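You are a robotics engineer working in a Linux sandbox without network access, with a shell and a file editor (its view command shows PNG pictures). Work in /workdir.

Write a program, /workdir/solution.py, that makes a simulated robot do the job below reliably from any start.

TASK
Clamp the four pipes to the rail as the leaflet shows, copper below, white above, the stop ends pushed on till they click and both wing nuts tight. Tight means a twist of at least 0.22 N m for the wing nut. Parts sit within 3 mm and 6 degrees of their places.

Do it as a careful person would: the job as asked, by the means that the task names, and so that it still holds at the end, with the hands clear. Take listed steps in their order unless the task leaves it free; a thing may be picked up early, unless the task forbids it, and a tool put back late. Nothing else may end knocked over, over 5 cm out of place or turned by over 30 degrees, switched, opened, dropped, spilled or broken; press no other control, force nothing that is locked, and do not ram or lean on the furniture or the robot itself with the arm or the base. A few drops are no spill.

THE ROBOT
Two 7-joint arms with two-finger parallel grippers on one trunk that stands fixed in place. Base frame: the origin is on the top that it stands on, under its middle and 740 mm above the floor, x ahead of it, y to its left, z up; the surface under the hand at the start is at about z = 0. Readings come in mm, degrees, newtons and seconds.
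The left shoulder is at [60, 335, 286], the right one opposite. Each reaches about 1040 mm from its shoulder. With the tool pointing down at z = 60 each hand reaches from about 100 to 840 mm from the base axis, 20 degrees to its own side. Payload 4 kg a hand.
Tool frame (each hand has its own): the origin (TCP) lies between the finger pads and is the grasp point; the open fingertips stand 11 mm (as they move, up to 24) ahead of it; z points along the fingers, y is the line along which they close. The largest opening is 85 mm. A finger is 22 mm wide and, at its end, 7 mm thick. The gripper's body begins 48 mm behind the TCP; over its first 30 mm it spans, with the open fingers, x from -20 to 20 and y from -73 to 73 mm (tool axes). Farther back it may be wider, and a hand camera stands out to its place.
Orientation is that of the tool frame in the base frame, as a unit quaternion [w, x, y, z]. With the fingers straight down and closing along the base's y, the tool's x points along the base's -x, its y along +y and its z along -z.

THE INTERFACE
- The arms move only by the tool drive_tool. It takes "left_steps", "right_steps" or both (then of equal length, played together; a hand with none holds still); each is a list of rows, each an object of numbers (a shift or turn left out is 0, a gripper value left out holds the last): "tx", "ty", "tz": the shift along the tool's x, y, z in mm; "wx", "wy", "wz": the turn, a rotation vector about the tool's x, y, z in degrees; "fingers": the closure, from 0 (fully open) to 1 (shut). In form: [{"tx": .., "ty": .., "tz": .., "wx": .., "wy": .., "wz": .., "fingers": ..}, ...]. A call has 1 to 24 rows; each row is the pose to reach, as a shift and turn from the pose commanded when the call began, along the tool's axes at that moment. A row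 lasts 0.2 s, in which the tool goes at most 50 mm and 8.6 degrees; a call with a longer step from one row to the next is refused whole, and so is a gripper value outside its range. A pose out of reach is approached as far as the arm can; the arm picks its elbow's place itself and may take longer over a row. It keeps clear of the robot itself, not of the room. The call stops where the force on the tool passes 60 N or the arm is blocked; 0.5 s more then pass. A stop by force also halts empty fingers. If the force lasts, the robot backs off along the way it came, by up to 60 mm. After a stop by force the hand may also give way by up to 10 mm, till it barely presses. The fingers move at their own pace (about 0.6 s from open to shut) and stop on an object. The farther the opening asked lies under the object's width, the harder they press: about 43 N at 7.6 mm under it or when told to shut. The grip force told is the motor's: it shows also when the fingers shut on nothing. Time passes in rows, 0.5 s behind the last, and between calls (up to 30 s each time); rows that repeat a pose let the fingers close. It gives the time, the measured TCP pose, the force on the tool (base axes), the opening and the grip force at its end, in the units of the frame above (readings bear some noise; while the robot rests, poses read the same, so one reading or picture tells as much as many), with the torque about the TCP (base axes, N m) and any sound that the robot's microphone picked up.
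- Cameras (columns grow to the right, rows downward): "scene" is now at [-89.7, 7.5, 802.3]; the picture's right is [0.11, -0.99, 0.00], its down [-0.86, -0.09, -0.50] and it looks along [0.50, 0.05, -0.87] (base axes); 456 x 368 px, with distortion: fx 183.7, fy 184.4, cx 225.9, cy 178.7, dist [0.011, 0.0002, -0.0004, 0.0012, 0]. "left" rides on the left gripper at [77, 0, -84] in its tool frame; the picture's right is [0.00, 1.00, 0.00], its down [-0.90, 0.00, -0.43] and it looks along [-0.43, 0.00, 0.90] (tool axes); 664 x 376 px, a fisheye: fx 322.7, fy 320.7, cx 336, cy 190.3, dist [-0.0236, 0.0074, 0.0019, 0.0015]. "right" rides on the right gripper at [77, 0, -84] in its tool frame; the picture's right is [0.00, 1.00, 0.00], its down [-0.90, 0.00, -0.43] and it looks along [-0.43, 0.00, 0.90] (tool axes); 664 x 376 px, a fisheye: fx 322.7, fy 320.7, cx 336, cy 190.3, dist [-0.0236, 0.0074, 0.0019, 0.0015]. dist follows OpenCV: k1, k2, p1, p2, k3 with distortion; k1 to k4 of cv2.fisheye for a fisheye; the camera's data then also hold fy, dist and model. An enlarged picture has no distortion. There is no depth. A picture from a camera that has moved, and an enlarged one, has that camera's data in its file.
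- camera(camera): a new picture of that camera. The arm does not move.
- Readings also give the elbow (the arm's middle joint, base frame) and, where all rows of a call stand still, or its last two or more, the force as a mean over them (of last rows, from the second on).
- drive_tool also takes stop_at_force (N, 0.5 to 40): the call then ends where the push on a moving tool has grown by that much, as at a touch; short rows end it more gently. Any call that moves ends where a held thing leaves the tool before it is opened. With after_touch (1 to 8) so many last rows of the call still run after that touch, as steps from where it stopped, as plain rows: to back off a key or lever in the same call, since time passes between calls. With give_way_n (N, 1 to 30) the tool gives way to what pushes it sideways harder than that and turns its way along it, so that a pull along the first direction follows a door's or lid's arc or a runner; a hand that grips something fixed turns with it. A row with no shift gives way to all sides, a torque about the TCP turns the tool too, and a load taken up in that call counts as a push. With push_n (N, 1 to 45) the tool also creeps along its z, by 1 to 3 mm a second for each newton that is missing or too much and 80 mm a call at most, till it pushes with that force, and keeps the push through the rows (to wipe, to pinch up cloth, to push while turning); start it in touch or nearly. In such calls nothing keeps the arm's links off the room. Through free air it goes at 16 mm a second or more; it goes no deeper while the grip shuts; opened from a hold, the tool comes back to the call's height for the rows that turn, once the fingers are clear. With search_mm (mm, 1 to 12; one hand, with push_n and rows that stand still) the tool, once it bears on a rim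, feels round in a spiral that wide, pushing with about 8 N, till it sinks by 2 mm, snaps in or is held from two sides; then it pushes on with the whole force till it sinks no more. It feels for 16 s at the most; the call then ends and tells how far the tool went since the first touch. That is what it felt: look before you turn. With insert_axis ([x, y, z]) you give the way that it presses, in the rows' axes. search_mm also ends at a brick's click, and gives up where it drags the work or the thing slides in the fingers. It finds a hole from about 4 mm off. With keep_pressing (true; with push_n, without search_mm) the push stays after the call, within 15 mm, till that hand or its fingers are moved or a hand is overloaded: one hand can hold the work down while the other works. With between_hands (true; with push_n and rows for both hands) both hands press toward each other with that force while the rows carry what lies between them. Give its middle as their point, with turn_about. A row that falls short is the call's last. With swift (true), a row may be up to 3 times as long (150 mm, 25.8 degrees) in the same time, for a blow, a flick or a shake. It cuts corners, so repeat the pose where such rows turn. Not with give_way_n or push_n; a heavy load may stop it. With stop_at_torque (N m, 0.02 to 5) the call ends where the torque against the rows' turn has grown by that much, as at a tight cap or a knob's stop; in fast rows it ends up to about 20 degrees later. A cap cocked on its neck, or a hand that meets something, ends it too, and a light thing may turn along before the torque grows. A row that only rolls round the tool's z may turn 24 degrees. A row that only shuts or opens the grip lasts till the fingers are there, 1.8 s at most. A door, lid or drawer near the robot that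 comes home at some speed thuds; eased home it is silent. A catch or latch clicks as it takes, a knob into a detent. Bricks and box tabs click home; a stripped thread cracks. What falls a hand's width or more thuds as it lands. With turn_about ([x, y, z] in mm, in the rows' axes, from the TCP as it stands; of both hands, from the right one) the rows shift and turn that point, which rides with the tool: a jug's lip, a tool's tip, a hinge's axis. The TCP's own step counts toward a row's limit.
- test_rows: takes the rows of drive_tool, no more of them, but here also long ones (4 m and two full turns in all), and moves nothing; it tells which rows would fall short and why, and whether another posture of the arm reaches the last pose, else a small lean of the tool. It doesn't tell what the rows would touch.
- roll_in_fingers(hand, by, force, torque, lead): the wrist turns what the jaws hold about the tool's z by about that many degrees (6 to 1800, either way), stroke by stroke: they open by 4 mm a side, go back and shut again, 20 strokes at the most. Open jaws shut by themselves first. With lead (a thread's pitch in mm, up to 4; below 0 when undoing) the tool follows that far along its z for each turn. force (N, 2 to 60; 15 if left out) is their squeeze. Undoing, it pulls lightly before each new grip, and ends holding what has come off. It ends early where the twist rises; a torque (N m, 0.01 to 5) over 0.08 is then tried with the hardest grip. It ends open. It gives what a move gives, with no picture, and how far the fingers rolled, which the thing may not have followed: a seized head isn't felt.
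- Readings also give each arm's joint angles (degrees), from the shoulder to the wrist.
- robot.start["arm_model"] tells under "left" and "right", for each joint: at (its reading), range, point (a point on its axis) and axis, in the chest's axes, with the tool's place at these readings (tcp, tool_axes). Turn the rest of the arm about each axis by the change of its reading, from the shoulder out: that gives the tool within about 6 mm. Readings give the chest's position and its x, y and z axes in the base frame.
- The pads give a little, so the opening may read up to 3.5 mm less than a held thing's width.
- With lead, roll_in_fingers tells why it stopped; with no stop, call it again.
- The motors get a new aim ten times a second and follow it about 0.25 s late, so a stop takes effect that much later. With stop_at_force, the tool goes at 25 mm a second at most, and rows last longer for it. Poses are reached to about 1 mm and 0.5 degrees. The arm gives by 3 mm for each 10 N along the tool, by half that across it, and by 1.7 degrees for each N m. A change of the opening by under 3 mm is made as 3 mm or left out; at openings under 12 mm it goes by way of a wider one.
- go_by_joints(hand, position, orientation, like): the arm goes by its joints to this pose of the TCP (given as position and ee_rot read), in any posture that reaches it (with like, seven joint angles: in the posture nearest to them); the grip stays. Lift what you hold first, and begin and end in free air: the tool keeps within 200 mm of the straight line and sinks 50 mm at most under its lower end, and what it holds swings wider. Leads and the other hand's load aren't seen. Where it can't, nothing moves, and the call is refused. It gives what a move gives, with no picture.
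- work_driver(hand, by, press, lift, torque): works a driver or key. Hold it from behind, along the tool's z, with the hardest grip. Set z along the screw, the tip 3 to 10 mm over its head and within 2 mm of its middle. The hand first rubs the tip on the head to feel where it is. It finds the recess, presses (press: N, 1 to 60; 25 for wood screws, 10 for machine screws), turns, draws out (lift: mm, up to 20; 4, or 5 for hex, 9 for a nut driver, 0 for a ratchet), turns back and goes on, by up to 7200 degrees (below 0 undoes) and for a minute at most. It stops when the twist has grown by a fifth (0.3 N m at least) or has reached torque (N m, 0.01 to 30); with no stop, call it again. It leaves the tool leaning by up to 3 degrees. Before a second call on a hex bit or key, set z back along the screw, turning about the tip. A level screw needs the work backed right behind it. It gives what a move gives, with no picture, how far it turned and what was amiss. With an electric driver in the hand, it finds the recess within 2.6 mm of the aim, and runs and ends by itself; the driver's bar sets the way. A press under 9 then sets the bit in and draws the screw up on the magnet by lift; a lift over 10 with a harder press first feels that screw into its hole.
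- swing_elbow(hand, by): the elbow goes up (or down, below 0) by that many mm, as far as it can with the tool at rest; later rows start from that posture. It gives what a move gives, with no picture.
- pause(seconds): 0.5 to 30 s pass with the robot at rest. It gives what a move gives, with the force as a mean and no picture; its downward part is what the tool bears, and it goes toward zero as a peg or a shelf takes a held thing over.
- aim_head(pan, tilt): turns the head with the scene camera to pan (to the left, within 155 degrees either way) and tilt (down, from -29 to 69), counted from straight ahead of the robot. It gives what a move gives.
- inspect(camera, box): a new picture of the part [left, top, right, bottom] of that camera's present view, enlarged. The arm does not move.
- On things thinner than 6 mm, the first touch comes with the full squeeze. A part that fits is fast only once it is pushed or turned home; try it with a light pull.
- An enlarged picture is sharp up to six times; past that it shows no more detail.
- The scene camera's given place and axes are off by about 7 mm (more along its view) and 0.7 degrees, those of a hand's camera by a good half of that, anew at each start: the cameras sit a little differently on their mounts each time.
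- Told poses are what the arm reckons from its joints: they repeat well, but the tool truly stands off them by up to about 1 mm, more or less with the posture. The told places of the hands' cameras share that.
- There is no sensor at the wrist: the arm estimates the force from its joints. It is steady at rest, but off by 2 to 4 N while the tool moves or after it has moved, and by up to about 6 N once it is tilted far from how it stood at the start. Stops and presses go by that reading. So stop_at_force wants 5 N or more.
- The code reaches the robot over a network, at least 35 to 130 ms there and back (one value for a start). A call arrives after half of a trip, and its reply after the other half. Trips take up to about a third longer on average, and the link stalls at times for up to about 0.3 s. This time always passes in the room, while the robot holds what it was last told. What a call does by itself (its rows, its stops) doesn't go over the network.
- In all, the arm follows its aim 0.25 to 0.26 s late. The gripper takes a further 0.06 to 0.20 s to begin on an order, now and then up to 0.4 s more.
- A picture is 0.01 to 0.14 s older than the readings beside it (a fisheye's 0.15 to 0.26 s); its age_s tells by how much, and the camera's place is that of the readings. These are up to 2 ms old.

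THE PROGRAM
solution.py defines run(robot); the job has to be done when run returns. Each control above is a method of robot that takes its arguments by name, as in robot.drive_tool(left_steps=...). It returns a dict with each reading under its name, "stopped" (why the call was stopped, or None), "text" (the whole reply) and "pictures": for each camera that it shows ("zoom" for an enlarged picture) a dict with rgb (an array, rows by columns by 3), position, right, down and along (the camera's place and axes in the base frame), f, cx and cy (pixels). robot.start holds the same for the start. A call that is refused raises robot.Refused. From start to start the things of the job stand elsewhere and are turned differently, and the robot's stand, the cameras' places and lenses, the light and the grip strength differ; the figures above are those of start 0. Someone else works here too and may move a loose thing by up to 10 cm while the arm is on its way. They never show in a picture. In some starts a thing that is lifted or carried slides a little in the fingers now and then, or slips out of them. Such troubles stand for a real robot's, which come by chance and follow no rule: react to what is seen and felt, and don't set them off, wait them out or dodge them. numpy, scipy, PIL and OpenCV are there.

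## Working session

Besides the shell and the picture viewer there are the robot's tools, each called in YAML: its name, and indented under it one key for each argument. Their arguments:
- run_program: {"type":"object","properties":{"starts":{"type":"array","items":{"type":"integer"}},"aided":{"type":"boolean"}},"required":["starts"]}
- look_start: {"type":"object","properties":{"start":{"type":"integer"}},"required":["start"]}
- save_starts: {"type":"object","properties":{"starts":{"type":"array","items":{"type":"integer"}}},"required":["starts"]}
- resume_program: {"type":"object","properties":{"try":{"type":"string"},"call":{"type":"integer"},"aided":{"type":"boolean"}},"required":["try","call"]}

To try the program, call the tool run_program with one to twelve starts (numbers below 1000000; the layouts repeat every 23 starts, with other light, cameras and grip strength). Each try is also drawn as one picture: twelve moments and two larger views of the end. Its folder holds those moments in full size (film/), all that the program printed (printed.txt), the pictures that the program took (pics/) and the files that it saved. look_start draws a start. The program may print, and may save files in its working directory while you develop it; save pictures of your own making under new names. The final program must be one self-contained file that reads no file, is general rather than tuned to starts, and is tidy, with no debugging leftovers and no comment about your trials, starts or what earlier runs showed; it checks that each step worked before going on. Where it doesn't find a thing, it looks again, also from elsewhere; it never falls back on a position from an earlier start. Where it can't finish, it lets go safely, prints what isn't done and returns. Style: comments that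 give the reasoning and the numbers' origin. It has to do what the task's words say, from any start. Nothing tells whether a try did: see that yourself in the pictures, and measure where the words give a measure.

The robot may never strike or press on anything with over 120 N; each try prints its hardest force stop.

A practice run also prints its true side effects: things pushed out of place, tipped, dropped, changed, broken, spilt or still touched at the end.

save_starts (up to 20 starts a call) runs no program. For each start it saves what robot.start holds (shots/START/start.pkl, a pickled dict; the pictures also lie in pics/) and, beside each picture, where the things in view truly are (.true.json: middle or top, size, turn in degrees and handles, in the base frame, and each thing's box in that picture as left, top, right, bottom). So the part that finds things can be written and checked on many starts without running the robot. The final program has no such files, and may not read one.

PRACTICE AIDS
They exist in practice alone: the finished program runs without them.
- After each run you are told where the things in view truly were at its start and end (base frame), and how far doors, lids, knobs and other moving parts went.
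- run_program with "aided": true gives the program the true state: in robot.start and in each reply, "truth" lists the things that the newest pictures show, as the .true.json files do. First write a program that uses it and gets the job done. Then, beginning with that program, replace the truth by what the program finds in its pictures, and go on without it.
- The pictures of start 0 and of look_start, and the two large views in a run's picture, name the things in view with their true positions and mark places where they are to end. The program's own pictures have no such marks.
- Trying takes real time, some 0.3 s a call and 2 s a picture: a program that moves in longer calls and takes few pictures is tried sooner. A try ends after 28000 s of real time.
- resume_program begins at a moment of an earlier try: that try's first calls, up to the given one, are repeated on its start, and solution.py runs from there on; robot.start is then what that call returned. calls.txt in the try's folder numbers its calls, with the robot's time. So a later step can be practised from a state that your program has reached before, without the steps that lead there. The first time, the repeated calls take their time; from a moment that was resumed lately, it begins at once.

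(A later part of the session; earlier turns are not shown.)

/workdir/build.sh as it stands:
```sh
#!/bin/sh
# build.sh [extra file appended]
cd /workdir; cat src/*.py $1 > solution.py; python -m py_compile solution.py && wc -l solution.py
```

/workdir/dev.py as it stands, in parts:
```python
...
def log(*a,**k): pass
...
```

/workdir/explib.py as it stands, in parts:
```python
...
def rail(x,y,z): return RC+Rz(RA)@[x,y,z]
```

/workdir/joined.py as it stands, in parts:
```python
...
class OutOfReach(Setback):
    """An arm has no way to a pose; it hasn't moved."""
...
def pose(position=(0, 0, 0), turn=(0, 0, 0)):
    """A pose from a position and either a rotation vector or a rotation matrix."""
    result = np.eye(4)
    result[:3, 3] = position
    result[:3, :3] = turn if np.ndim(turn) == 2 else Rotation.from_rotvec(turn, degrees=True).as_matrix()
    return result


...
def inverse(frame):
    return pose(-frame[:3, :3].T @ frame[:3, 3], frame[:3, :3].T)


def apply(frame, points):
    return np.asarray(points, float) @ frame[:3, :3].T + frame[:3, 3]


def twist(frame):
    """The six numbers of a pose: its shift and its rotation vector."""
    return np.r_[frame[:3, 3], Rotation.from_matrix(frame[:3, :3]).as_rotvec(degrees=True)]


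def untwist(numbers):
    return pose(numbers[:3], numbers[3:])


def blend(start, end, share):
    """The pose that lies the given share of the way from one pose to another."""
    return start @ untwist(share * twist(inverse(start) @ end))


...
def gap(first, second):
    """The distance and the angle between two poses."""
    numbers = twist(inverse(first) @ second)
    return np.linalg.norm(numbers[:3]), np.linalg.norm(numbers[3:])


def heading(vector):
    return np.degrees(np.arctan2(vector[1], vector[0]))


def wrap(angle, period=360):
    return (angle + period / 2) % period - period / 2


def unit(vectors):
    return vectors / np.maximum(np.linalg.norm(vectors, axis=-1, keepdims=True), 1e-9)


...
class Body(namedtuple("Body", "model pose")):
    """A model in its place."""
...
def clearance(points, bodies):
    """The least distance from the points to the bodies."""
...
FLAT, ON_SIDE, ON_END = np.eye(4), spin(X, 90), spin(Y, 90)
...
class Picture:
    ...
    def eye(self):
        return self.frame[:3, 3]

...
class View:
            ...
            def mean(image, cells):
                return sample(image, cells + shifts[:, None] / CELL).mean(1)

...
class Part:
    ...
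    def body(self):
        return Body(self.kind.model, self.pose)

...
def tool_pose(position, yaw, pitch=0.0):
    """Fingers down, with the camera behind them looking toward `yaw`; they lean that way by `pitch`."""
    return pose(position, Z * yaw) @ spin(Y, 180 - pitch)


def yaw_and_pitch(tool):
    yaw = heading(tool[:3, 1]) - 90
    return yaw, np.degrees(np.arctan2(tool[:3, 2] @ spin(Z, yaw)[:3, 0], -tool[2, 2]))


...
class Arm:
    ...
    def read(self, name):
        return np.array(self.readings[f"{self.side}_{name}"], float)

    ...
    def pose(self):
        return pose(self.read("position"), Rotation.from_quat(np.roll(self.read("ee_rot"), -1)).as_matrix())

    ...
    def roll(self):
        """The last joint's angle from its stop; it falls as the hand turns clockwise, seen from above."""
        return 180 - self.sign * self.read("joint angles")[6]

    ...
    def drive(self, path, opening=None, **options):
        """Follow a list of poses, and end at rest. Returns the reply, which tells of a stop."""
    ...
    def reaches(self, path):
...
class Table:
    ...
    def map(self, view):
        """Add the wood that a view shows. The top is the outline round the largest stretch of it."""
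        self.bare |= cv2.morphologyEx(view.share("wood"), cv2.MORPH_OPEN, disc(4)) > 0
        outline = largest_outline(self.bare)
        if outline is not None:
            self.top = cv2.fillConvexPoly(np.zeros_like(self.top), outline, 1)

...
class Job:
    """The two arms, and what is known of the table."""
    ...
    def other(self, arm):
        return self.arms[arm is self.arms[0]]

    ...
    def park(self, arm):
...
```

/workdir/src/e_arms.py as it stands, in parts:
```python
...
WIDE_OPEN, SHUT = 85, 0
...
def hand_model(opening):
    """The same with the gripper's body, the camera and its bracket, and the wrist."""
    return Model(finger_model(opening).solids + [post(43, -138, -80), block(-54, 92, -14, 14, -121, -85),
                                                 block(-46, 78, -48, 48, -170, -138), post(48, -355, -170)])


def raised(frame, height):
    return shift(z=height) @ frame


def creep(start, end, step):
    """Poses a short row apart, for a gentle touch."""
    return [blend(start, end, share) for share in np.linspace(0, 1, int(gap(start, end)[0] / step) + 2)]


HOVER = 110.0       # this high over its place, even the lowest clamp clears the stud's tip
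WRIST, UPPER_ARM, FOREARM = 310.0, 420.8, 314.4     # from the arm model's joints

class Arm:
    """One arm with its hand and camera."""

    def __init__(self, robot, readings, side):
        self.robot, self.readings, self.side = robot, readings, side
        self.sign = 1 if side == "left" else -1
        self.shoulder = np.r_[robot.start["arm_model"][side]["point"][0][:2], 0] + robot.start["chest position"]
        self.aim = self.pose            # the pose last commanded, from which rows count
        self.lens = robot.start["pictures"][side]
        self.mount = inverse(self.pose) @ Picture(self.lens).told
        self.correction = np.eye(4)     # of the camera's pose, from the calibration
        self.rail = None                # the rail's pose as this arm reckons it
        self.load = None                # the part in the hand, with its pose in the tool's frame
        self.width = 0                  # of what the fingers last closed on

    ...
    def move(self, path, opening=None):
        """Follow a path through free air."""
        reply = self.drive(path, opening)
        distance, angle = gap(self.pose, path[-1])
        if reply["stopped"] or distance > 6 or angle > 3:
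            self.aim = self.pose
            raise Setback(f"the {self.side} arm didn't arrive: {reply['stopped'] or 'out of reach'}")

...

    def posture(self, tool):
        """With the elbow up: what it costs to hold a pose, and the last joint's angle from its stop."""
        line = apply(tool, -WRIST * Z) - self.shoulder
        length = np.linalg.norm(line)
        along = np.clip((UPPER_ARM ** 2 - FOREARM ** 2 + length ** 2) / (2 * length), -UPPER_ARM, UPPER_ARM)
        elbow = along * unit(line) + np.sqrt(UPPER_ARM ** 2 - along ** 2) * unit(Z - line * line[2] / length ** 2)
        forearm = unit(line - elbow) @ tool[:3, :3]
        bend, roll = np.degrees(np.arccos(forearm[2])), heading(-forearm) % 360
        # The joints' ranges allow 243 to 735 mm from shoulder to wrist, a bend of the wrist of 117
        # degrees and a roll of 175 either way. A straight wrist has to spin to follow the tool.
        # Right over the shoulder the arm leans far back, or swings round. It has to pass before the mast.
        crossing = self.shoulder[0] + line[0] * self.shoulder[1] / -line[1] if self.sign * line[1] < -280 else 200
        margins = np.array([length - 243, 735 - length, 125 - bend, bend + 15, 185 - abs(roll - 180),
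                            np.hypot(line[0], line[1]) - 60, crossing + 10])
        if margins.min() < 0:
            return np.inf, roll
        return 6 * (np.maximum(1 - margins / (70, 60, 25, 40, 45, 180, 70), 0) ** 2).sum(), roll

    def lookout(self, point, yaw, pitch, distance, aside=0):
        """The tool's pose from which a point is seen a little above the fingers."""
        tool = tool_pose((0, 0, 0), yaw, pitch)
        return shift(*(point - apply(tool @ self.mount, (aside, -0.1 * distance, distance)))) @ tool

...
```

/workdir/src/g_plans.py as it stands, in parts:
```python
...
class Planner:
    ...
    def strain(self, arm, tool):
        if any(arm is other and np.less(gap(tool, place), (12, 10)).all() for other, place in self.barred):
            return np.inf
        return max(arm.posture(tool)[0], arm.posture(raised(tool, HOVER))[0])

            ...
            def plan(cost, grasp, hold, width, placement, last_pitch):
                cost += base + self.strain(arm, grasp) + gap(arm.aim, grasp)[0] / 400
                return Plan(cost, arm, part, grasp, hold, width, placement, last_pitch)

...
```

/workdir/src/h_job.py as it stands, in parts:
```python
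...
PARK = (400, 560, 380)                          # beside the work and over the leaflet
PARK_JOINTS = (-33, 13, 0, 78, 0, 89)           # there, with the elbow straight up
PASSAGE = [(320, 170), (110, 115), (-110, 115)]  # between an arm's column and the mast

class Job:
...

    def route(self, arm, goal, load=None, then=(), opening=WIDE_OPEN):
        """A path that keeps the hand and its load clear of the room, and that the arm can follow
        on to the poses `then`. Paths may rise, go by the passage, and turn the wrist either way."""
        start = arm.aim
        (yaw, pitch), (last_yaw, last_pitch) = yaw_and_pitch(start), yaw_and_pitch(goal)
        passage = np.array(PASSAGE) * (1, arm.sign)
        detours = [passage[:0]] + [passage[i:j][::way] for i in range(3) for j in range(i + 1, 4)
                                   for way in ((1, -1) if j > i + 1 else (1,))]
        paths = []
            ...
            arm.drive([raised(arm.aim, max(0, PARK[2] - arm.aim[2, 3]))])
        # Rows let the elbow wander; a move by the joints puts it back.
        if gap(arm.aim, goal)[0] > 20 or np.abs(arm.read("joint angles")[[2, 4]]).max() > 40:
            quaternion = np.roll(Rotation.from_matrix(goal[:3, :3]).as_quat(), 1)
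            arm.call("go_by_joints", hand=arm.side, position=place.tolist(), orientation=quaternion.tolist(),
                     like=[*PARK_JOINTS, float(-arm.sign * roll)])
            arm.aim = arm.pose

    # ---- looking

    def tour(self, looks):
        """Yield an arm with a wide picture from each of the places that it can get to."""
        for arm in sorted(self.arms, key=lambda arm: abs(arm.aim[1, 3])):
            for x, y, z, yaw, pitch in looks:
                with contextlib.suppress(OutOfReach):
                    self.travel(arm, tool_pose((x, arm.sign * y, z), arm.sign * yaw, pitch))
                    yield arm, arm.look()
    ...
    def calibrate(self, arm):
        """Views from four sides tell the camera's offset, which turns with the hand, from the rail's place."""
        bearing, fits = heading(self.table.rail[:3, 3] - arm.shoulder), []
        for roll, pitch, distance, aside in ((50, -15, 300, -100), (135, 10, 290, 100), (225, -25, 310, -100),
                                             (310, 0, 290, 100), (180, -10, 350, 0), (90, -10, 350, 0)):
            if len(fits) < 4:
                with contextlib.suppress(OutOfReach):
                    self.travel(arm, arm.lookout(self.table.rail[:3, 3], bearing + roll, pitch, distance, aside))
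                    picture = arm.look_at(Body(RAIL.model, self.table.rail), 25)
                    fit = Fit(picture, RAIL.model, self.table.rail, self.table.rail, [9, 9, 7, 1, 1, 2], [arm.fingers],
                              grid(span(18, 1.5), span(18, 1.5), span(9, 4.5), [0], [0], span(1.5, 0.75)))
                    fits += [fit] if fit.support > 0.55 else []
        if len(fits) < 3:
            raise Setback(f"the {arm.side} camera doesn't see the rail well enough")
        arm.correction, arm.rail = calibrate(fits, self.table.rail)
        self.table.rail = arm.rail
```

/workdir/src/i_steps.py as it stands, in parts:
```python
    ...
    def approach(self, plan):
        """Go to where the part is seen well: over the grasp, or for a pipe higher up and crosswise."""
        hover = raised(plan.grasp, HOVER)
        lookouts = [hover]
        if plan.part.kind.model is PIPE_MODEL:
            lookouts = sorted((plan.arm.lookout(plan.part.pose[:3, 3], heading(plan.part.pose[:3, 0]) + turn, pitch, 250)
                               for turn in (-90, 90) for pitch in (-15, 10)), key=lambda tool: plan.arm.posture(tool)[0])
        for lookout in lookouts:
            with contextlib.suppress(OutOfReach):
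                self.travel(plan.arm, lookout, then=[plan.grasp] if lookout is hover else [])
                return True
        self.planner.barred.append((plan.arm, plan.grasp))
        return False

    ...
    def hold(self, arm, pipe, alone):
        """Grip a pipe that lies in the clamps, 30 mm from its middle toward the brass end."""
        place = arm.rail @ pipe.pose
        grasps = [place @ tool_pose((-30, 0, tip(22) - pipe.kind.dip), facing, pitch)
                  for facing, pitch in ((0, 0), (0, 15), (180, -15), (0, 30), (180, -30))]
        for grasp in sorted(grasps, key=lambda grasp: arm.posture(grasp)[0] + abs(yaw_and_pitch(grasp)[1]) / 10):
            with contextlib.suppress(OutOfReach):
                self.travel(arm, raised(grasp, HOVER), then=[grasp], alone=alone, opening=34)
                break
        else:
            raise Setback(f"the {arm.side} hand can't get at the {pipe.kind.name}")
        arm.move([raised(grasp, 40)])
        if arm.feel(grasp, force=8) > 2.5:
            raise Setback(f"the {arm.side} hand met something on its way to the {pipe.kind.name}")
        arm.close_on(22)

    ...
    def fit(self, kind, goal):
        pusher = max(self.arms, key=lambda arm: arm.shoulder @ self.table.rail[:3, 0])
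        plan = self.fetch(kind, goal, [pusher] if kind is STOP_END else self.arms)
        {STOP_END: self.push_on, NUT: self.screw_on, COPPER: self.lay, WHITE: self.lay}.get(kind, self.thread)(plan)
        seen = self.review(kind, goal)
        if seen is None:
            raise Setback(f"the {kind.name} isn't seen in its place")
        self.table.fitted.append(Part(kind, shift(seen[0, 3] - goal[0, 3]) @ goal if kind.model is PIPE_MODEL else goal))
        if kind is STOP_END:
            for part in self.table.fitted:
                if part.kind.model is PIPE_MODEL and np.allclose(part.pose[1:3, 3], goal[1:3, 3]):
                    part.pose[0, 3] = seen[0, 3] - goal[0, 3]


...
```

```bash
cd /workdir && cat > x_dbg.py <<'E'
import time
def run(robot):
    np.set_printoptions(precision=1,suppress=True,linewidth=200)
    st=robot.start
    print(st['right_joint angles'],st['right_position'],st['right_elbow'])
    print(st.keys())
    def quat(T): return np.roll(Rotation.from_matrix(T[:3,:3]).as_quat(),1).tolist()
    def timed(n,**k):
        t=time.time()
        try: r=getattr(robot,n)(**k)
        except robot.Refused as e: print(n,'refused',e,round(time.time()-t,1)); return
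        print(n,round(time.time()-t,1),'s real',r.get('time_s'),r.get('right_joint angles'),r.get('right_position'),r['text'][:400] if n!='drive_tool' else '')
        return r
    timed('test_rows',right_steps=[dict(tz=-50)])
    timed('test_rows',right_steps=[dict(wz=20*i) for i in range(1,20)])
    timed('drive_tool',right_steps=[dict(tz=-40*i) for i in range(1,4)])
    for p,yaw,pitch in (((450,50,260),-52,45),((600,-35,260),-210,-45),((300,105,260),-180,-45),((400,-80,260),200,0),((400,-80,260),90,0)):
        T=tool_pose(p,yaw,pitch); b=heading(np.array(p)-(60,-335,0))
        timed('go_by_joints',hand='right',position=list(map(float,p)),orientation=quat(T),like=[float(b),30,0,100,0,45,float(np.clip(wrap(180+yaw-b),-170,170))])
E
./build.sh x_dbg.py; python - <<'E'
import pickle
s=pickle.load(open('/workdir/shots/0/start.pkl','rb'))
print(s['arm_model'])
E
```

```text
1709 solution.py
{'left': {'at': [-3.27, 13.99, -32.52, 89.34, 7.65, 78.9, 150.08], 'range': [[-175.0, 175.0], [-126.0, 126.0], [-175.0, 175.0], [2.0, 145.0], [-175.0, 175.0], [-117.0, 117.0], [-175.0, 175.0]], 'point': [[60.0, 330.0, -128.3], [59.7, 335.4, 0.0], [110.1, 344.6, 204.2], [157.9, 342.0, 409.1], [332.1, 234.4, 369.8], [422.1, 182.3, 349.4], [422.0, 182.3, 181.9]], 'axis': [[0.0, 0.0, -1.0], [-0.0571, 0.9984, 0.0], [0.2414, 0.0138, 0.9703], [0.4726, 0.8717, -0.13], [0.8503, -0.4897, -0.1927], [0.4992, 0.8665, 0.0007], [0.0002, 0.0007, -1.0]], 'slides': [False, False, False, False, False, False, False], 'tcp': [422.1, 182.4, 39.9], 'tool_axes': [[-1.0, 0.0006, -0.0002], [0.0006, 1.0, 0.0007], [0.0002, 0.0007, -1.0]]}, 'right': {'at': [12.38, 5.62, -23.37, 88.34, 2.28, 86.5, 144.23], 'range': [[-175.0, 175.0], [-126.0, 126.0], [-175.0, 175.0], [2.0, 145.0], [-175.0, 175.0], [-117.0, 117.0],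 [-175.0, 175.0]], 'point': [[60.0, -330.0, -128.3], [61.2, -335.2, 0.0], [82.6, -337.1, 209.4], [99.0, -327.5, 419.0], [264.1, -200.6, 406.6], [349.7, -138.6, 400.1], [349.7, -138.6, 232.7]], 'axis': [[0.0, 0.0, 1.0], [-0.2145, 0.9767, 0.0], [-0.0956, -0.021, -0.9952], [-0.5825, 0.8119, 0.0388], [-0.8097, -0.5837, 0.061], [-0.5849, 0.8111, -0.0008], [-0.0006, 0.0006, 1.0]], 'slides': [False, False, False, False, False, False, False], 'tcp': [349.8, -138.7, 90.6], 'tool_axes': [[-1.0, -0.0005, -0.0006], [-0.0005, 1.0, -0.0006], [0.0006, -0.0006, -1.0]]}}
```

resume_program:
  try: "024_start0"
  call: 143

```text
start 0: the program ran to its end; ended at 270 s after 8 calls; force stops 0; side effects: ps end0 is still touched; picture: runs/025_start0/film.png
truly, at the start (base frame, mm): green clamp half middle [205.0, 333.0, 10.0], turned 32.0 degrees; black middle clamp middle [217.0, -49.0, 22.0], turned 135.0 degrees; green clamp half middle [130.0, 1.0, 10.0], turned 160.0 degrees; clamp cover plate middle [318.0, 222.0, 16.0], turned 112.0 degrees; green clamp half middle [233.0, 76.0, 10.0], turned 139.0 degrees; black middle clamp middle [279.0, -191.0, 22.0], turned 153.0 degrees; green clamp half middle [107.0, 99.0, 10.0], turned 121.0 degrees; clamp cover plate middle [293.0, 285.0, 16.0], turned 112.0 degrees; copper pipe length middle [592.0, -220.0, 25.0], turned 161.0 degrees; copper pipe length middle [649.0, -239.0, 25.0], turned 161.0 degrees; white pipe length middle [706.0, -259.0, 25.0], turned 161.0 degrees; white pipe length middle [762.0, -278.0, 25.0], turned 161.0 degrees; wing nut middle [456.0, 177.0, 9.0], turned 128.0 degrees; wing nut middle [532.0, -48.0, 9.0], turned 58.0 degrees; pipe stop end middle [437.0, 79.0, 14.0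], turned -179.0 degrees; pipe stop end middle [542.0, 88.0, 14.0], turned 120.0 degrees
truly, at the end (base frame, mm): green clamp half middle [358.0, -17.0, 32.0], turned 135.0 degrees; black middle clamp middle [217.0, -49.0, 22.0], turned 135.0 degrees; green clamp half middle [130.0, 1.0, 10.0], turned 160.0 degrees; clamp cover plate middle [318.0, 222.0, 16.0], turned 112.0 degrees; green clamp half middle [477.0, -139.0, 32.0], turned 135.0 degrees; black middle clamp middle [279.0, -191.0, 22.0], turned 153.0 degrees; green clamp half middle [107.0, 99.0, 10.0], turned 121.0 degrees; clamp cover plate middle [293.0, 285.0, 16.0], turned 112.0 degrees; copper pipe length middle [436.0, -61.0, 42.0], turned 44.0 degrees; copper pipe length middle [400.0, -96.0, 42.0], turned 44.0 degrees; white pipe length middle [707.0, -259.0, 25.0], turned 161.0 degrees; white pipe length middle [763.0, -279.0, 25.0], turned 161.0 degrees; wing nut middle [456.0, 177.0, 9.0], turned 128.0 degrees; wing nut middle [532.0, -48.0, 9.0], turned 58.0 degrees; pipe stop end middle [385.0, 145.0, 209.0], turned -179.0 degrees; pipe stop end middle [542.0, 88.0, 14.0], turned 120.0 degrees
[66.8, 58.3, -2.9, 60.7, -140.0, -88.8, -131.6] [431.6, 86.0, 136.5] [206.0, -2.8, 507.1]
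dict_keys(['stopped', 'text', 'time_s', 'left_position', 'left_ee_rot', 'left_wrist_force', 'left_moment', 'left_width', 'left_grip_force', 'left_joint angles', 'left_elbow', 'right_position', 'right_ee_rot', 'right_wrist_force', 'right_moment', 'right_width', 'right_grip_force', 'right_joint angles', 'right_elbow', "right joints allow a turn about the tool's z of", 'chest position', 'chest axes', 'head pan, tilt', 'pictures', 'arm_model'])
test_rows 0.1 s real None None None every row is in reach
test_rows 0.5 s real None None None right hand would fall short: row 4, 5, 6, 7, 8, 9, 10, 11, 12, 13 (row 4: joint 5, 7 at its end (1 is at the shoulder); short by 2.0 mm and 15.0 degrees; another posture of the arm reaches the last pose)
drive_tool 1.5 s real 269.9 [73.3, 61.3, -3.3, 37.6, -140.7, -108.1, -123.9] [378.7, 152.8, 220.6] 
go_by_joints refused it found no way there; nothing moved 0.4
go_by_joints refused it found no way there; nothing moved 0.3
go_by_joints refused it found no way there; nothing moved 0.4
go_by_joints refused it found no way there; nothing moved 0.3
go_by_joints refused it found no way there; nothing moved 0.4
```

```bash
cd /workdir
cat > x_dbg.py <<'E'
import time,pickle
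def run(robot):
    np.set_printoptions(precision=1,suppress=True,linewidth=200)
    job=Job(robot); rec=[]; rng=np.random.default_rng(1)
    for arm in job.arms[::-1]:
        job.park(job.other(arm))
        oc=arm.call
        def call(control,arm=arm,oc=oc,**k):
            q0,aim=arm.read('joint angles'),arm.aim
            r=oc(control,**k)
            if control=='drive_tool': rec.append((arm.side,q0,aim,k[arm.side+'_steps'],arm.read('joint angles'),arm.pose))
            return r
        arm.call=call
        n=0
        for _ in range(60):
            p=rng.uniform((280,-120,190),(600,150,260)); b=heading(p-arm.shoulder)
            yaw0,pitch0=yaw_and_pitch(arm.aim)
            yaw=b+rng.uniform(40,320); pitch=rng.choice([0,0,-45,45,20,-20])
            y0=b+(yaw0-b)%360
            path=[tool_pose(arm.aim[:3,3]*(1-s)+s*p,y0+s*(yaw-y0),pitch0+s*(pitch-pitch0)) for s in np.linspace(0,1,12)[1:]]
            if arm.reaches(path):
                arm.drive(path); n+=1
                print(arm.side,p,round(yaw-b),pitch,arm.read('joint angles'),arm.readings.get(f"{arm.side} joints allow a turn about the tool's z of"))
            if n>=12: break
        arm.call=oc
    pickle.dump((rec,{k:v for k,v in robot.start.items() if k!='pictures'}),open('ik.pkl','wb'))
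E
./build.sh x_dbg.py
```

```text
1716 solution.py
```

run_program:
  starts: [0]

```text
start 0: the program ran to its end; ended at 125 s after 69 calls; force stops 0; side effects: none; picture: runs/026_start0/film.png
truly, at the start (base frame, mm): green clamp half middle [205.0, 333.0, 10.0], turned 32.0 degrees; black middle clamp middle [217.0, -49.0, 22.0], turned 135.0 degrees; green clamp half middle [130.0, 1.0, 10.0], turned 160.0 degrees; clamp cover plate middle [318.0, 222.0, 16.0], turned 112.0 degrees; green clamp half middle [233.0, 76.0, 10.0], turned 139.0 degrees; black middle clamp middle [279.0, -191.0, 22.0], turned 153.0 degrees; green clamp half middle [107.0, 99.0, 10.0], turned 121.0 degrees; clamp cover plate middle [293.0, 285.0, 16.0], turned 112.0 degrees; copper pipe length middle [592.0, -220.0, 25.0], turned 161.0 degrees; copper pipe length middle [649.0, -239.0, 25.0], turned 161.0 degrees; white pipe length middle [706.0, -259.0, 25.0], turned 161.0 degrees; white pipe length middle [762.0, -278.0, 25.0], turned 161.0 degrees; wing nut middle [456.0, 177.0, 9.0], turned 128.0 degrees; wing nut middle [532.0, -48.0, 9.0], turned 58.0 degrees; pipe stop end middle [437.0, 79.0, 14.0], turned -179.0 degrees; pipe stop end middle [542.0, 88.0, 14.0], turned 120.0 degrees
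truly, at the end (base frame, mm): green clamp half middle [205.0, 333.0, 10.0], turned 32.0 degrees; black middle clamp middle [217.0, -49.0, 22.0], turned 135.0 degrees; green clamp half middle [130.0, 1.0, 10.0], turned 160.0 degrees; clamp cover plate middle [318.0, 222.0, 16.0], turned 112.0 degrees; green clamp half middle [233.0, 76.0, 10.0], turned 139.0 degrees; black middle clamp middle [279.0, -191.0, 22.0], turned 153.0 degrees; green clamp half middle [107.0, 99.0, 10.0], turned 121.0 degrees; clamp cover plate middle [293.0, 285.0, 16.0], turned 112.0 degrees; copper pipe length middle [592.0, -220.0, 25.0], turned 161.0 degrees; copper pipe length middle [649.0, -239.0, 25.0], turned 161.0 degrees; white pipe length middle [706.0, -259.0, 25.0], turned 161.0 degrees; white pipe length middle [762.0, -278.0, 25.0], turned 161.0 degrees; wing nut middle [456.0, 177.0, 9.0], turned 128.0 degrees; wing nut middle [532.0, -48.0, 9.0], turned 58.0 degrees; pipe stop end middle [437.0, 79.0, 14.0], turned -179.0 degrees; pipe stop end middle [542.0, 88.0, 14.0], turned 120.0 degrees
right [443.8 136.6 200.1] 306 0 [ 40.9  47.3 -22.7  57.5  16.9  78.1 115.9] [330.0, -70.0]
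right [415.5 103.5 218.6] 194 0 [51.9 37.9  2.8 68.6 -1.9 73.4 15.4] [220.0, -190.0]
right [288.8  83.4 227.7] 132 -45 [134.5  34.3  68.7 118.3  17.4  25.5 -77.5] [70.0, -290.0]
right [377.    2.4 199.4] 153 20 [ 55.9  40.7  27.3  74.2 -21.4  89.2  -7.9] [190.0, -250.0]
right [345.1 -49.2 242.5] 119 -45 [129.   34.7  75.7 118.8  15.5  40.5 -87.7] [50.0, -300.0]
right [593.8 139.6 240.7] 192 -45 [ 18.4  37.8 -29.3  88.8  22.3  13.6  -2.2] [250.0, -210.0]
right [368.6 -76.6 257.9] 184 0 [ 15.6  18.  -31.2  97.3  10.2  67.5  -5.6] [180.0, -240.0]
right [479.5  89.7 232.9] 297 0 [ 25.3  51.  -51.3  56.1  37.3  87.1  96. ] [300.0, -90.0]
right [292.7  22.7 222.2] 57 -45 [  90.4   46.    28.6   74.7   13.1   94.1 -132.3] [60.0, -340.0]
right [552.8  40.1 208.2] 275 45 [55.  54.2 -4.4 55.5 46.4 87.5 64.6] [290.0, -110.0]
right [498.7  92.5 203.4] 265 20 [ 47.8  50.4 -14.5  52.1  30.1  86.   66.8] [270.0, -120.0]
right [341.2 -98.  249.9] 281 -20 [ -3.2  20.7 -36.9 100.6  -7.3  69.  111.1] [310.0, -140.0]
left [431.  -46.  190.5] 221 -20 [ 46.5  28.2 -11.1  96.4  28.9  46.7 -69.6] [270.0, -180.0]
left [510.4 105.6 209.7] 100 20 [ 17.7  41.  -37.   77.1  40.   83.6  46.2] [140.0, -300.0]
left [574.1 103.2 252. ] 225 20 [ 11.4  52.1 -18.   40.1   0.  103.4 -45.7] [240.0, -140.0]
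left [358.6  87.5 204.8] 273 0 [ 28.3  17.7 -13.8 106.3   5.1  56.5 -97.6] [340.0, -90.0]
left [544.2 -75.6 216.3] 129 0 [ 26.8  54.3 -40.3  45.9  31.8  87.8  36.6] [150.0, -230.0]
left [501.2 -71.8 217.7] 42 45 [ 35.8  38.  -39.1  98.4  81.1  62.6  65.5] [110.0, -240.0]
left [414.8 -91.4 234.3] 147 0 [ 30.6  41.3 -38.9  68.4  25.1  78.2  15.8] [180.0, -240.0]
left [512.1  56.5 220.2] 283 0 [  29.6   33.5   -2.3   76.4    1.3   69.9 -103.7] [320.0, -110.0]
left [524.2  68.4 199. ] 145 0 [ 10.4  40.1 -34.9  76.3  23.   70.8  17.9] [180.0, -250.0]
left [414.7  59.5 221.9] 204 -45 [  69.8   11.2   14.7  133.8   89.9   26.  -124.5] [300.0, -50.0]
left [512.5 -21.4 221.4] 143 -20 [ -2.2  43.5 -59.9  84.7  32.7  54.6  15.4] [180.0, -250.0]
left [315.1 -65.1 209.9] 128 20 [ 40.5  46.8 -51.4  74.6  41.9  94.4  16.8] [170.0, -270.0]
```

```bash
cd /workdir && cat > t.py <<'E'
exec(open('dev.py').read())
np.set_printoptions(precision=1)
rec,st=pickle.load(open('runs/026_start0/ik.pkl','rb'))
chest=pose(st['chest position'],np.array(st['chest axes']).T)
class K:
    def __init__(s,side):
        m=st['arm_model'][side]; s.at=np.array(m['at']); s.p=apply(chest,m['point']); s.a=unit(np.array(m['axis'])@chest[:3,:3].T); s.rng=np.array(m['range'])
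        s.tool=chest@pose(m['tcp'],Rotation.from_matrix(np.array(m['tool_axes']).T).as_matrix())
    def fk(s,q):
        R=Rotation.from_rotvec(s.a*(q-s.at)[:,None],degrees=True).as_matrix(); T=np.eye(4); P=[];A=[]
        for r,p,a in zip(R,s.p,s.a):
            P.append(apply(T,p)); A.append(T[:3,:3]@a); T=T@pose(p-r@p,r)
        T=T@s.tool; A=np.array(A)
        return T,np.r_[np.cross(A,T[:3,3]-P).T/1000,A.T]
    def step(s,q,goal,lam,gain,home,W,n=4):
        for _ in range(n):
            T,J=s.fk(q); e=np.r_[(goal-T)[:3,3]/1000,Rotation.from_matrix(goal[:3,:3]@T[:3,:3].T).as_rotvec()]
            Jp=W[:,None]*J.T@np.linalg.inv(J*W@J.T+lam**2*np.eye(6))
            d=Jp@e+gain*(np.eye(7)-Jp@J)@np.radians(home-q)/n
            q=np.clip(q+np.degrees(d),*s.rng.T)
        return q
Ks={s:K(s) for s in ('left','right')}
def test(lam,gain,hm,W=np.ones(7),show=False):
    errs=[]
    for side,q0,aim,rows,q1,T1 in rec:
        k=Ks[side]; q=q0
        home={'at':k.at,'mid':k.rng.mean(1),'q0':q0}[hm]
        for r in rows:
            q=k.step(q,aim@untwist([r[n] for n in ('tx','ty','tz','wx','wy','wz')]),lam,gain,home,W)
        errs.append(np.abs(q-q1).max())
        if show: print(side,len(rows),q1,q-q1,np.round(gap(k.fk(q1)[0],T1),1))
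    return np.round([np.median(errs),np.mean(errs),np.max(errs)],1)
print(test(.01,0,'at',show=True))
for hm in ('at','mid','q0'):
    for g in (.02,.1,.5): print(hm,g,test(.01,g,hm))
E
python t.py
```

```text
right 12 [ 40.9  47.3 -22.7  57.5  16.9  78.1 115.9] [ 0.1 -0.1  0.7  0.1 -0.5 -0.2  0.3] [0.9 0.1]
right 21 [51.  38.7  0.7 67.5 -0.3 74.  24.2] [-0.5 -0.  -0.7  0.1  0.3 -0.2 -0. ] [0.4 0.1]
right 3 [51.9 37.9  2.8 68.6 -1.9 73.4 15.4] [ 0.2  0.1  0.2 -0.1 -0.   0.1 -0. ] [1.1 0.1]
right 12 [134.5  34.3  68.7 118.3  17.4  25.5 -77.5] [ -9.6  -7.3 -17.5  -0.6  23.3   6.1 -22.4] [0.3 0.1]
right 12 [ 55.9  40.7  27.3  74.2 -21.4  89.2  -7.9] [ 0.3  0.1  0.7  0.2 -0.5  0.   0.3] [0.6 0.2]
right 12 [129.   34.7  75.7 118.8  15.5  40.5 -87.7] [ -4.3  -5.6  -9.8  -0.2  11.1   2.9 -11.7] [0.3 0.1]
right 12 [ 18.4  37.8 -29.3  88.8  22.3  13.6  -2.2] [-2.6  1.2 -4.7 -0.3 10.2  1.5 -8.2] [0.5 0.1]
right 12 [ 15.6  18.  -31.2  97.3  10.2  67.5  -5.6] [-0.7  0.3 -1.  -0.1  0.2  0.  -0.3] [0.3 0.1]
right 21 [ 23.5  48.  -50.2  61.2  35.   84.6  85.1] [-0.   0.   0.  -0.  -0.  -0.1  0. ] [0.3 0.1]
right 3 [ 25.3  51.  -51.3  56.1  37.3  87.1  96. ] [-0.1 -0.  -0.3  0.2  0.2 -0.1 -0.1] [0.5 0.1]
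right 21 [ 63.1  15.9   2.6 111.3  28.6  33.7 -58.2] [-10.3   0.7 -13.1  -0.8   6.2   2.6  -5.7] [0.7 0.2]
right 14 [  90.4   46.    28.6   74.7   13.1   94.1 -132.3] [-3.2 -0.9 -6.  -0.4  2.8  0.9 -3. ] [0.3 0. ]
right 21 [40.4 42.1 -7.3 63.   6.5 84.7  6.8] [ 0.4 -0.1  0.7  0.2 -0.4 -0.2  0.2] [0.7 0.1]
right 14 [55.  54.2 -4.4 55.5 46.4 87.5 64.6] [-0.1 -0.2 -0.3  0.4  0.3 -0.1 -0.4] [0.9 0. ]
right 12 [ 47.8  50.4 -14.5  52.1  30.1  86.   66.8] [ 0.   0.1 -0.  -0.2 -0.   0.3 -0.1] [0.1 0.1]
right 12 [ -3.2  20.7 -36.9 100.6  -7.3  69.  111.1] [ 0.2  0.2  0.1 -0.2  0.2  0.2 -0.1] [0.3 0.1]
left 21 [ 36.9  21.8 -15.  103.1  25.2  44.3 -56.4] [-1.4  0.1 -1.8  0.   0.6  0.2 -0.6] [0.2 0.1]
left 3 [ 46.5  28.2 -11.1  96.4  28.9  46.7 -69.6] [-0.3 -0.  -0.3  0.2  0.4 -0.2 -0.2] [0.5 0.1]
left 21 [ 17.4  41.8 -36.8  74.6  35.6  84.   39.9] [ 0.2 -0.3  0.5  0.3 -0.1 -0.3 -0.1] [0.4 0.1]
left 3 [ 17.7  41.  -37.   77.1  40.   83.6  46.2] [-0.2 -0.  -0.3  0.2  0.2 -0.2 -0. ] [0.4 0.1]
left 21 [ 13.1  53.5 -19.2  38.1   3.8 106.2 -36.2] [-0.1  0.2 -0.6 -0.2  0.4  0.3 -0. ] [0.3 0.1]
left 3 [ 11.4  52.1 -18.   40.1   0.  103.4 -45.7] [-0.   0.1 -0.3 -0.2  0.2  0.1 -0. ] [0.5 0.1]
left 12 [ 28.3  17.7 -13.8 106.3   5.1  56.5 -97.6] [ 1.  -0.1  1.6  0.  -0.7  0.   0.5] [0.7 0.1]
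left 21 [ 24.8  50.7 -39.   53.5  29.1  84.1  22.6] [-0.2  0.  -0.8  0.4  0.8 -0.3 -0.4] [0.8 0.1]
left 3 [ 26.8  54.3 -40.3  45.9  31.8  87.8  36.6] [-0.2  0.1 -0.4  0.   0.3  0.   0.1] [0.2 0. ]
left 21 [ 36.4  40.4 -39.6  90.7  73.8  68.   67.6] [ 1.  -0.2  1.5 -0.6 -1.1 -0.3  0.7] [0.6 0.1]
left 3 [ 35.8  38.  -39.1  98.4  81.1  62.6  65.5] [-0.1 -0.  -0.   0.2  0.3 -0.  -0.4] [0.5 0.1]
left 21 [ 32.7  44.5 -39.4  62.9  28.4  84.6  24.6] [-0.1  0.  -0.3  0.2  0.3 -0.  -0.4] [0.6 0.1]
left 3 [ 30.6  41.3 -38.9  68.4  25.1  78.2  15.8] [-0.1  0.2 -0.3 -0.2  0.2  0.4  0.3] [0.2 0.2]
left 21 [ 29.3  33.6  -6.   76.1   3.5  70.3 -93.1] [ 0.5  0.1  0.8 -0.  -0.4  0.1  0.4] [0.4 0.1]
left 3 [  29.6   33.5   -2.3   76.4    1.3   69.9 -103.7] [-0.   0.1 -0.2 -0.2  0.2  0.3 -0.1] [0.6 0.1]
left 21 [ 12.   39.1 -32.   76.5  21.   70.3   6.4] [-0.1 -0.  -0.1 -0.  -0.2 -0.   0.2] [0.5 0.1]
left 3 [ 10.4  40.1 -34.9  76.3  23.   70.8  17.9] [-0.1 -0.1 -0.2  0.2  0.  -0.2 -0.5] [0.6 0.1]
left 12 [  69.8   11.2   14.7  133.8   89.9   26.  -124.5] [ 6.   0.1  7.   0.5  1.3 -1.5 -1.5] [0.4 0. ]
left 12 [ -2.2  43.5 -59.9  84.7  32.7  54.6  15.4] [ 2.  -2.4  5.3  0.1 -5.4 -1.7  4.4] [0.3 0.1]
left 12 [ 40.5  46.8 -51.4  74.6  41.9  94.4  16.8] [-0.3  0.2 -0.8  0.2  0.5  0.1 -0.3] [0.4 0.1]
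[ 0.6  2.6 23.3]
at 0.02 [ 3.9  6.4 19.9]
at 0.1 [14.1 19.2 74.2]
at 0.5 [ 28.2  34.  162.7]
mid 0.02 [ 5.5  6.2 28. ]
mid 0.1 [10.6 14.7 59.4]
mid 0.5 [18.1 23.2 85.4]
q0 0.02 [ 0.7  2.4 22.7]
q0 0.1 [ 1.4  3.1 19.4]
q0 0.5 [ 2.2  5.1 47.2]
```

```bash
cd /workdir && python - <<'E'
p='src/e_arms.py'; s=open(p).read()
old=s[s.index("HOVER = 110.0"):s.index("class Arm:")]
new='''def sweep(start, goal, corners, turn, count):
    """Tool poses along a line through some corners. The hand turns about the upright by `turn`,
    while its lean goes over from that of the start to that of the goal."""
    shares = np.linspace(0, 1, count)
    lengths = np.r_[0, np.cumsum(np.linalg.norm(np.diff(corners, axis=0), axis=1) + 1e-6)]
    leans = [unit(np.cross(tool[:3, 2], Z)) * np.arccos(np.clip(-tool[2, 2], -1, 1)) for tool in (start, goal)]
    path = np.tile(np.eye(4), (count, 1, 1))
    path[:, :3, 3] = np.transpose([np.interp(shares * lengths[-1], lengths, column) for column in corners.T])
    path[:, :3, :3] = (Rotation.from_rotvec(leans[0] + np.outer(shares, leans[1] - leans[0]))
                       * Rotation.from_rotvec(np.outer(shares, Z * turn), degrees=True)
                       * Rotation.from_rotvec(-leans[0])).as_matrix() @ start[:3, :3]
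    return list(path)


class Chain:
    """An arm's joints, from the robot's own model of them."""

    WRIST, UPPER_ARM, FOREARM = 310.0, 420.8, 314.4     # between the joints' points in that model

    def __init__(self, start, side):
        model, chest = start["arm_model"][side], pose(start["chest position"], np.transpose(start["chest axes"]))
        self.zero, self.ranges = np.array(model["at"]), np.array(model["range"])
        self.points, self.axes = apply(chest, model["point"]), unit(model["axis"] @ chest[:3, :3].T)
        self.tool = chest @ pose(model["tcp"], np.transpose(model["tool_axes"]))
        self.shoulder = np.r_[self.points[0, :2], self.points[1, 2]]

    def reckon(self, joints):
        """For rows of joint angles: the tool's poses, and how they change with each joint (in m and rad)."""
        frames, points, axes = np.tile(np.eye(4), (len(joints), 1, 1)), [], []
        for point, axis, angles in zip(self.points, self.axes, (joints - self.zero).T):
            points.append(frames[:, :3, :3] @ point + frames[:, :3, 3])
            axes.append(frames[:, :3, :3] @ axis)
            frames[:, :3, :3] = frames[:, :3, :3] @ Rotation.from_rotvec(np.outer(angles, axis), degrees=True).as_matrix()
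            frames[:, :3, 3] = points[-1] - frames[:, :3, :3] @ point
        frames = frames @ self.tool
        return frames, np.dstack([np.cross(axes, frames[:, :3, 3] - points) / 1000, axes]).transpose(1, 2, 0)

    def strain(self, joints):
        """What it costs to be near the joints' ends, or near a straight wrist. That has to spin to
        follow the tool, and may come out of it bent the other way, with little turn left."""
        margins = np.minimum(joints - self.ranges[:, 0], self.ranges[:, 1] - joints) / (30, 20, 100, 20, 100, 18, 40)
        margins = np.concatenate([margins, (joints[..., 5:6] - 5) / 30], -1)
        return 6 * (np.clip(1 - margins, 0, 1.5) ** 2).sum(-1)

    def rehearse(self, joints, paths):
        """The strain along each of some equally long paths. The robot follows rows with the least
        motion of its joints, and so does this."""
        joints, strains = np.tile(joints, (len(paths), 1)), []
        for goals in np.swapaxes(paths, 0, 1):
            for _ in range(3):
                frames, slopes = self.reckon(joints)
                errors = np.c_[(goals - frames)[:, :3, 3] / 1000,
                               Rotation.from_matrix(goals[:, :3, :3] @ frames[:, :3, :3].swapaxes(1, 2)).as_rotvec()]
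                steps = slopes.swapaxes(1, 2) @ np.linalg.solve(slopes @ slopes.swapaxes(1, 2) + 1e-4 * np.eye(6), errors[..., None])
                joints = np.clip(joints + np.degrees(steps[..., 0]), *self.ranges.T)
            strains.append(self.strain(joints) + 20 * (np.linalg.norm(errors, axis=1) > 0.02))
        return np.transpose(strains)

    def elbow(self, tool):
        """The highest place of the elbow for a pose, and the wrist's place, both from the shoulder."""
        line = apply(tool, -self.WRIST * Z) - self.shoulder
        length = np.linalg.norm(line)
        along = min((self.UPPER_ARM ** 2 - self.FOREARM ** 2 + length ** 2) / (2 * length), self.UPPER_ARM)
        return along * unit(line) + np.sqrt(self.UPPER_ARM ** 2 - along ** 2) * unit(Z - line * line[2] / length ** 2), line

    def cost(self, tool):
        """What it costs to hold a pose with the elbow up. The joints' ranges are alike both ways,
        so the signs of the angles don't matter."""
        elbow, wrist = self.elbow(tool)
        forearm, hinge = unit(wrist - elbow), unit(np.cross(Z, wrist))
        bend = np.cross(forearm, tool[:3, 2])
        joints = np.degrees([0, 0, 0, np.arccos(np.clip(unit(elbow) @ forearm, -1, 1)), np.arccos(unit(bend) @ hinge),
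                             np.arccos(forearm @ tool[:3, 2]), np.arccos(-unit(bend) @ tool[:3, 1])])
        # Right over the shoulder the arm has to swing round. On its way across, it has to pass before the mast.
        across = -wrist[1] / self.shoulder[1]
        margins = np.array([np.hypot(wrist[0], wrist[1]) - 60, self.shoulder[0] + wrist[0] / across + 10 if across > 0.85 else 70])
        if margins.min() < 0 or not (10 < joints[3] < 146 and joints[4] < 135 and 8 < joints[5] < 122):
            return np.inf
        return self.strain(joints) + 6 * (np.maximum(1 - margins / (180, 70), 0) ** 2).sum()


HOVER = 110.0       # this high over its place, even the lowest clamp clears the stud's tip


'''
s=s.replace(old,new)
s=s.replace('''        self.shoulder = np.r_[robot.start["arm_model"][side]["point"][0][:2], 0] + robot.start["chest position"]
''','''        self.chain = Chain(robot.start, side)
''')
old=s[s.index("    def posture(self, tool):"):s.index("    def lookout(")]
new='''    def bearing(self, point):
        return heading(point - self.chain.shoulder)

    def lift_elbow(self):
        """Rows let the elbow wander to the side."""
        drop = (self.chain.shoulder + self.chain.elbow(self.pose)[0] - self.read("elbow"))[2]
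        if drop > 25:
            with contextlib.suppress(self.robot.Refused):
                self.call("swing_elbow", hand=self.side, by=float(drop - 4))
                log("  elbow", drop, self.read("joint angles"), twist(inverse(self.aim) @ self.pose))

'''
s=s.replace(old,new)
open(p,'w').write(s)

p='src/h_job.py'; s=open(p).read()
old=s[s.index("    def route("):s.index("    # ---- looking")]
new='''    def route(self, arm, goal, then, opening):
        """A path that keeps the hand and its load clear of the room, and that the arm can follow
        on to the poses `then`. Paths may rise, go by the passage, and turn the wrist either way."""
        start = arm.aim
        passage = np.array(PASSAGE) * (1, arm.sign)
        detours = [passage[:0]] + [passage[i:j][::way] for i in range(3) for j in range(i + 1, 4)
                                   for way in ((1, -1) if j > i + 1 else (1,))]
        least_turn = wrap(yaw_and_pitch(goal)[0] - yaw_and_pitch(start)[0])
        onward = [blend(first, second, share) for first, second in zip([goal, *then], then) for share in (0.5, 1)]
        paths, costs, rehearsals = [], [], []
        for height, detour, turn in itertools.product((0, 200, 270, 380), detours, least_turn + np.array([-360, 0, 360])):
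            ends = np.maximum([start[2, 3], goal[2, 3]], height)
            rises = ends - (start[2, 3], goal[2, 3])
            if abs(turn) > 440 or (height and rises.sum() < 10):
                continue
            corners = np.c_[np.vstack([start[:2, 3], detour, goal[:2, 3]]), np.linspace(*ends, len(detour) + 2)]
            length = np.linalg.norm(np.diff(corners, axis=0), axis=1).sum()
            path = sweep(start, goal, corners, turn, min(int(max(length / 47, abs(turn) / 24)) + 2, 19))
            # A pose is repeated at a corner, which the lagging arm would cut.
            paths.append(path[:1] * 2 * bool(rises[0]) + path[1:-1] + path[-1:] * 2 * bool(rises[1]) + [goal])
            costs.append((length + 2 * rises.sum()) / 200 + abs(turn) / 150)
            path = sweep(start, goal, corners, turn, 20)
            rehearsals.append([(start + path[0]) / 2] + path + [blend(path[-1], goal, 0.5), goal] + onward)
        strains = arm.chain.rehearse(arm.read("joint angles"), np.array(rehearsals))
        costs += strains.max(1) / 2 + strains[:, -1]
        points = Body(hand_model(opening), FLAT).points
        if arm.load:
            points = np.vstack([points, arm.load.body.points])
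        bodies = self.table.bodies() + [Body(hand_model(WIDE_OPEN), self.other(arm).pose)]
        margin = min(18, *[clearance(apply(tool, points), bodies) - 2 for tool in (start, goal)])
        clear = (paths[index] for index in np.argsort(costs) if all(
            clearance(apply(tool, points), bodies) > margin
            for first, second in zip([start] + paths[index], paths[index]) for tool in creep(first, second, 25)[1:]))
        for path in itertools.islice(clear, 5):
            if arm.reaches(path + list(then)):
                return path
        raise OutOfReach(f"the {arm.side} arm has no way to {goal[:3, 3].round()}")

    def travel(self, arm, goal, then=(), alone=True, opening=WIDE_OPEN):
        """Go to a pose through free air, with the other arm out of the way; an empty hand opens."""
        if alone:
            self.park(self.other(arm))
        arm.lift_elbow()
        if arm.load:
            arm.move(self.route(arm, goal, then, arm.opening))
        else:
            arm.move(self.route(arm, goal, then, opening), opening)

    def park(self, arm):
        """Go aside, with the hand turned about as it is now, but away from the last joint's ends."""
        place = np.array(PARK) * (1, arm.sign, 1)
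        if np.linalg.norm(arm.aim[:3, 3] - place) > 20:
            roll = np.clip(-arm.sign * arm.read("joint angles")[6], -100, 100)
            self.travel(arm, tool_pose(place, arm.bearing(place) + 180 + roll), alone=False)

'''
s=s.replace(old,new)
s=s.replace('''PARK_JOINTS = (-33, 13, 0, 78, 0, 89)           # there, with the elbow straight up
''','')
s=s.replace("heading(self.table.rail[:3, 3] - arm.shoulder), []","arm.bearing(self.table.rail[:3, 3]), []")
open(p,'w').write(s)

p='src/g_plans.py'; s=open(p).read()
s=s.replace("max(arm.posture(tool)[0], arm.posture(raised(tool, HOVER))[0])","max(arm.chain.cost(tool), arm.chain.cost(raised(tool, HOVER)))")
open(p,'w').write(s)
p='src/i_steps.py'; s=open(p).read()
s=s.replace("key=lambda tool: plan.arm.posture(tool)[0])","key=plan.arm.chain.cost)")
s=s.replace("arm.posture(grasp)[0]","arm.chain.cost(grasp)").replace("arm.posture(tool)[0]","arm.chain.cost(tool)").replace("arm.shoulder @","arm.chain.shoulder @")
open(p,'w').write(s)
E
grep -n "posture\|\.shoulder" src/*.py | grep -v "self.shoulder"
cat > t.py <<'E'
exec(open('dev.py').read())
import time
np.set_printoptions(precision=1)
rec,st=pickle.load(open('runs/026_start0/ik.pkl','rb'))
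C={s:Chain(st,s) for s in ('left','right')}
og=Chain.strain
def sp(self,j):
    if j.ndim==1: print('   nominal',j)
    return og(self,j)
Chain.strain=sp
for side,q0,aim,rows,q1,T1 in rec[::4]:
    c=C[side]; print(side,q1,np.round(gap(c.reckon(q1[None])[0][0],T1),1)); print('   ',c.cost(T1))
    path=[aim@untwist([r[n] for n in ('tx','ty','tz','wx','wy','wz')]) for r in rows]
    t=time.time(); r=c.rehearse(q0,np.array([path]*80)); print('   ',r[0],og(c,q1),time.time()-t)
E
python t.py
```

```text
src/e_arms.py:271:        return heading(point - self.chain.shoulder)
src/e_arms.py:275:        drop = (self.chain.shoulder + self.chain.elbow(self.pose)[0] - self.read("elbow"))[2]
src/i_steps.py:306:        pusher = max(self.arms, key=lambda arm: arm.chain.shoulder @ self.table.rail[:3, 0])
right [ 40.9  47.3 -22.7  57.5  16.9  78.1 115.9] [0.9 0.1]
   nominal [  0.    0.    0.   58.1   0.2  76.8 125.5]
    0.0
    [0.1 0.  0.  0.  0.  0.  0.  0.  0.  0.  0.  0. ] 0.0 0.02727508544921875
right [ 55.9  40.7  27.3  74.2 -21.4  89.2  -7.9] [0.6 0.2]
   nominal [ 0.   0.   0.  73.3  7.3 86.2 20.5]
    0.0
    [0.3 0.1 0.  0.  0.  0.  0.  0.  0.  0.  0.  0. ] 0.0 0.027576446533203125
right [ 23.5  48.  -50.2  61.2  35.   84.6  85.1] [0.3 0.1]
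   nominal [  0.    0.    0.   62.3   0.1  78.2 106.4]
    0.0
    [0. 0. 0. 0. 0. 0. 0. 0. 0. 0. 0. 0. 0. 0. 0. 0. 0. 0. 0. 0. 0.] 0.0 0.04522705078125
right [40.4 42.1 -7.3 63.   6.5 84.7  6.8] [0.7 0.1]
   nominal [ 0.   0.   0.  63.2  1.9 84.6  9.8]
    0.0
    [0. 0. 0. 0. 0. 0. 0. 0. 0. 0. 0. 0. 0. 0. 0. 0. 0. 0. 0. 0. 0.] 0.0 0.04595637321472168
left [ 36.9  21.8 -15.  103.1  25.2  44.3 -56.4] [0.2 0.1]
   nominal [  0.    0.    0.  103.6  16.9  42.3  49.2]
    0.0
    [0. 0. 0. 0. 0. 0. 0. 0. 0. 0. 0. 0. 0. 0. 0. 0. 0. 0. 0. 0. 0.] 0.0 0.04719138145446777
left [ 13.1  53.5 -19.2  38.1   3.8 106.2 -36.2] [0.3 0.1]
   nominal [  0.    0.    0.   38.7   9.7 106.5  29.9]
    1.045820997980037
    [0.  0.  0.  0.  0.  0.  0.  0.  0.2 0.4 0.7 1.  1.3 1.5 1.7 1.8 1.7 1.6 1.3 1.  1. ] 0.9600000000000006 0.04296755790710449
left [ 26.8  54.3 -40.3  45.9  31.8  87.8  36.6] [0.2 0. ]
   nominal [ 0.   0.   0.  46.9  0.1 83.8 51.1]
    0.0
    [0. 0. 0.] 0.0 0.007604122161865234
left [ 30.6  41.3 -38.9  68.4  25.1  78.2  15.8] [0.2 0.2]
   nominal [ 0.   0.   0.  69.3  0.  74.7 33.2]
    0.0
    [0. 0. 0.] 0.0 0.007077217102050781
left [ 10.4  40.1 -34.9  76.3  23.   70.8  17.9] [0.6 0.1]
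   nominal [ 0.   0.   0.  77.2  0.  67.7 35. ]
    0.0
    [0. 0. 0.] 0.0 0.006240129470825195
```

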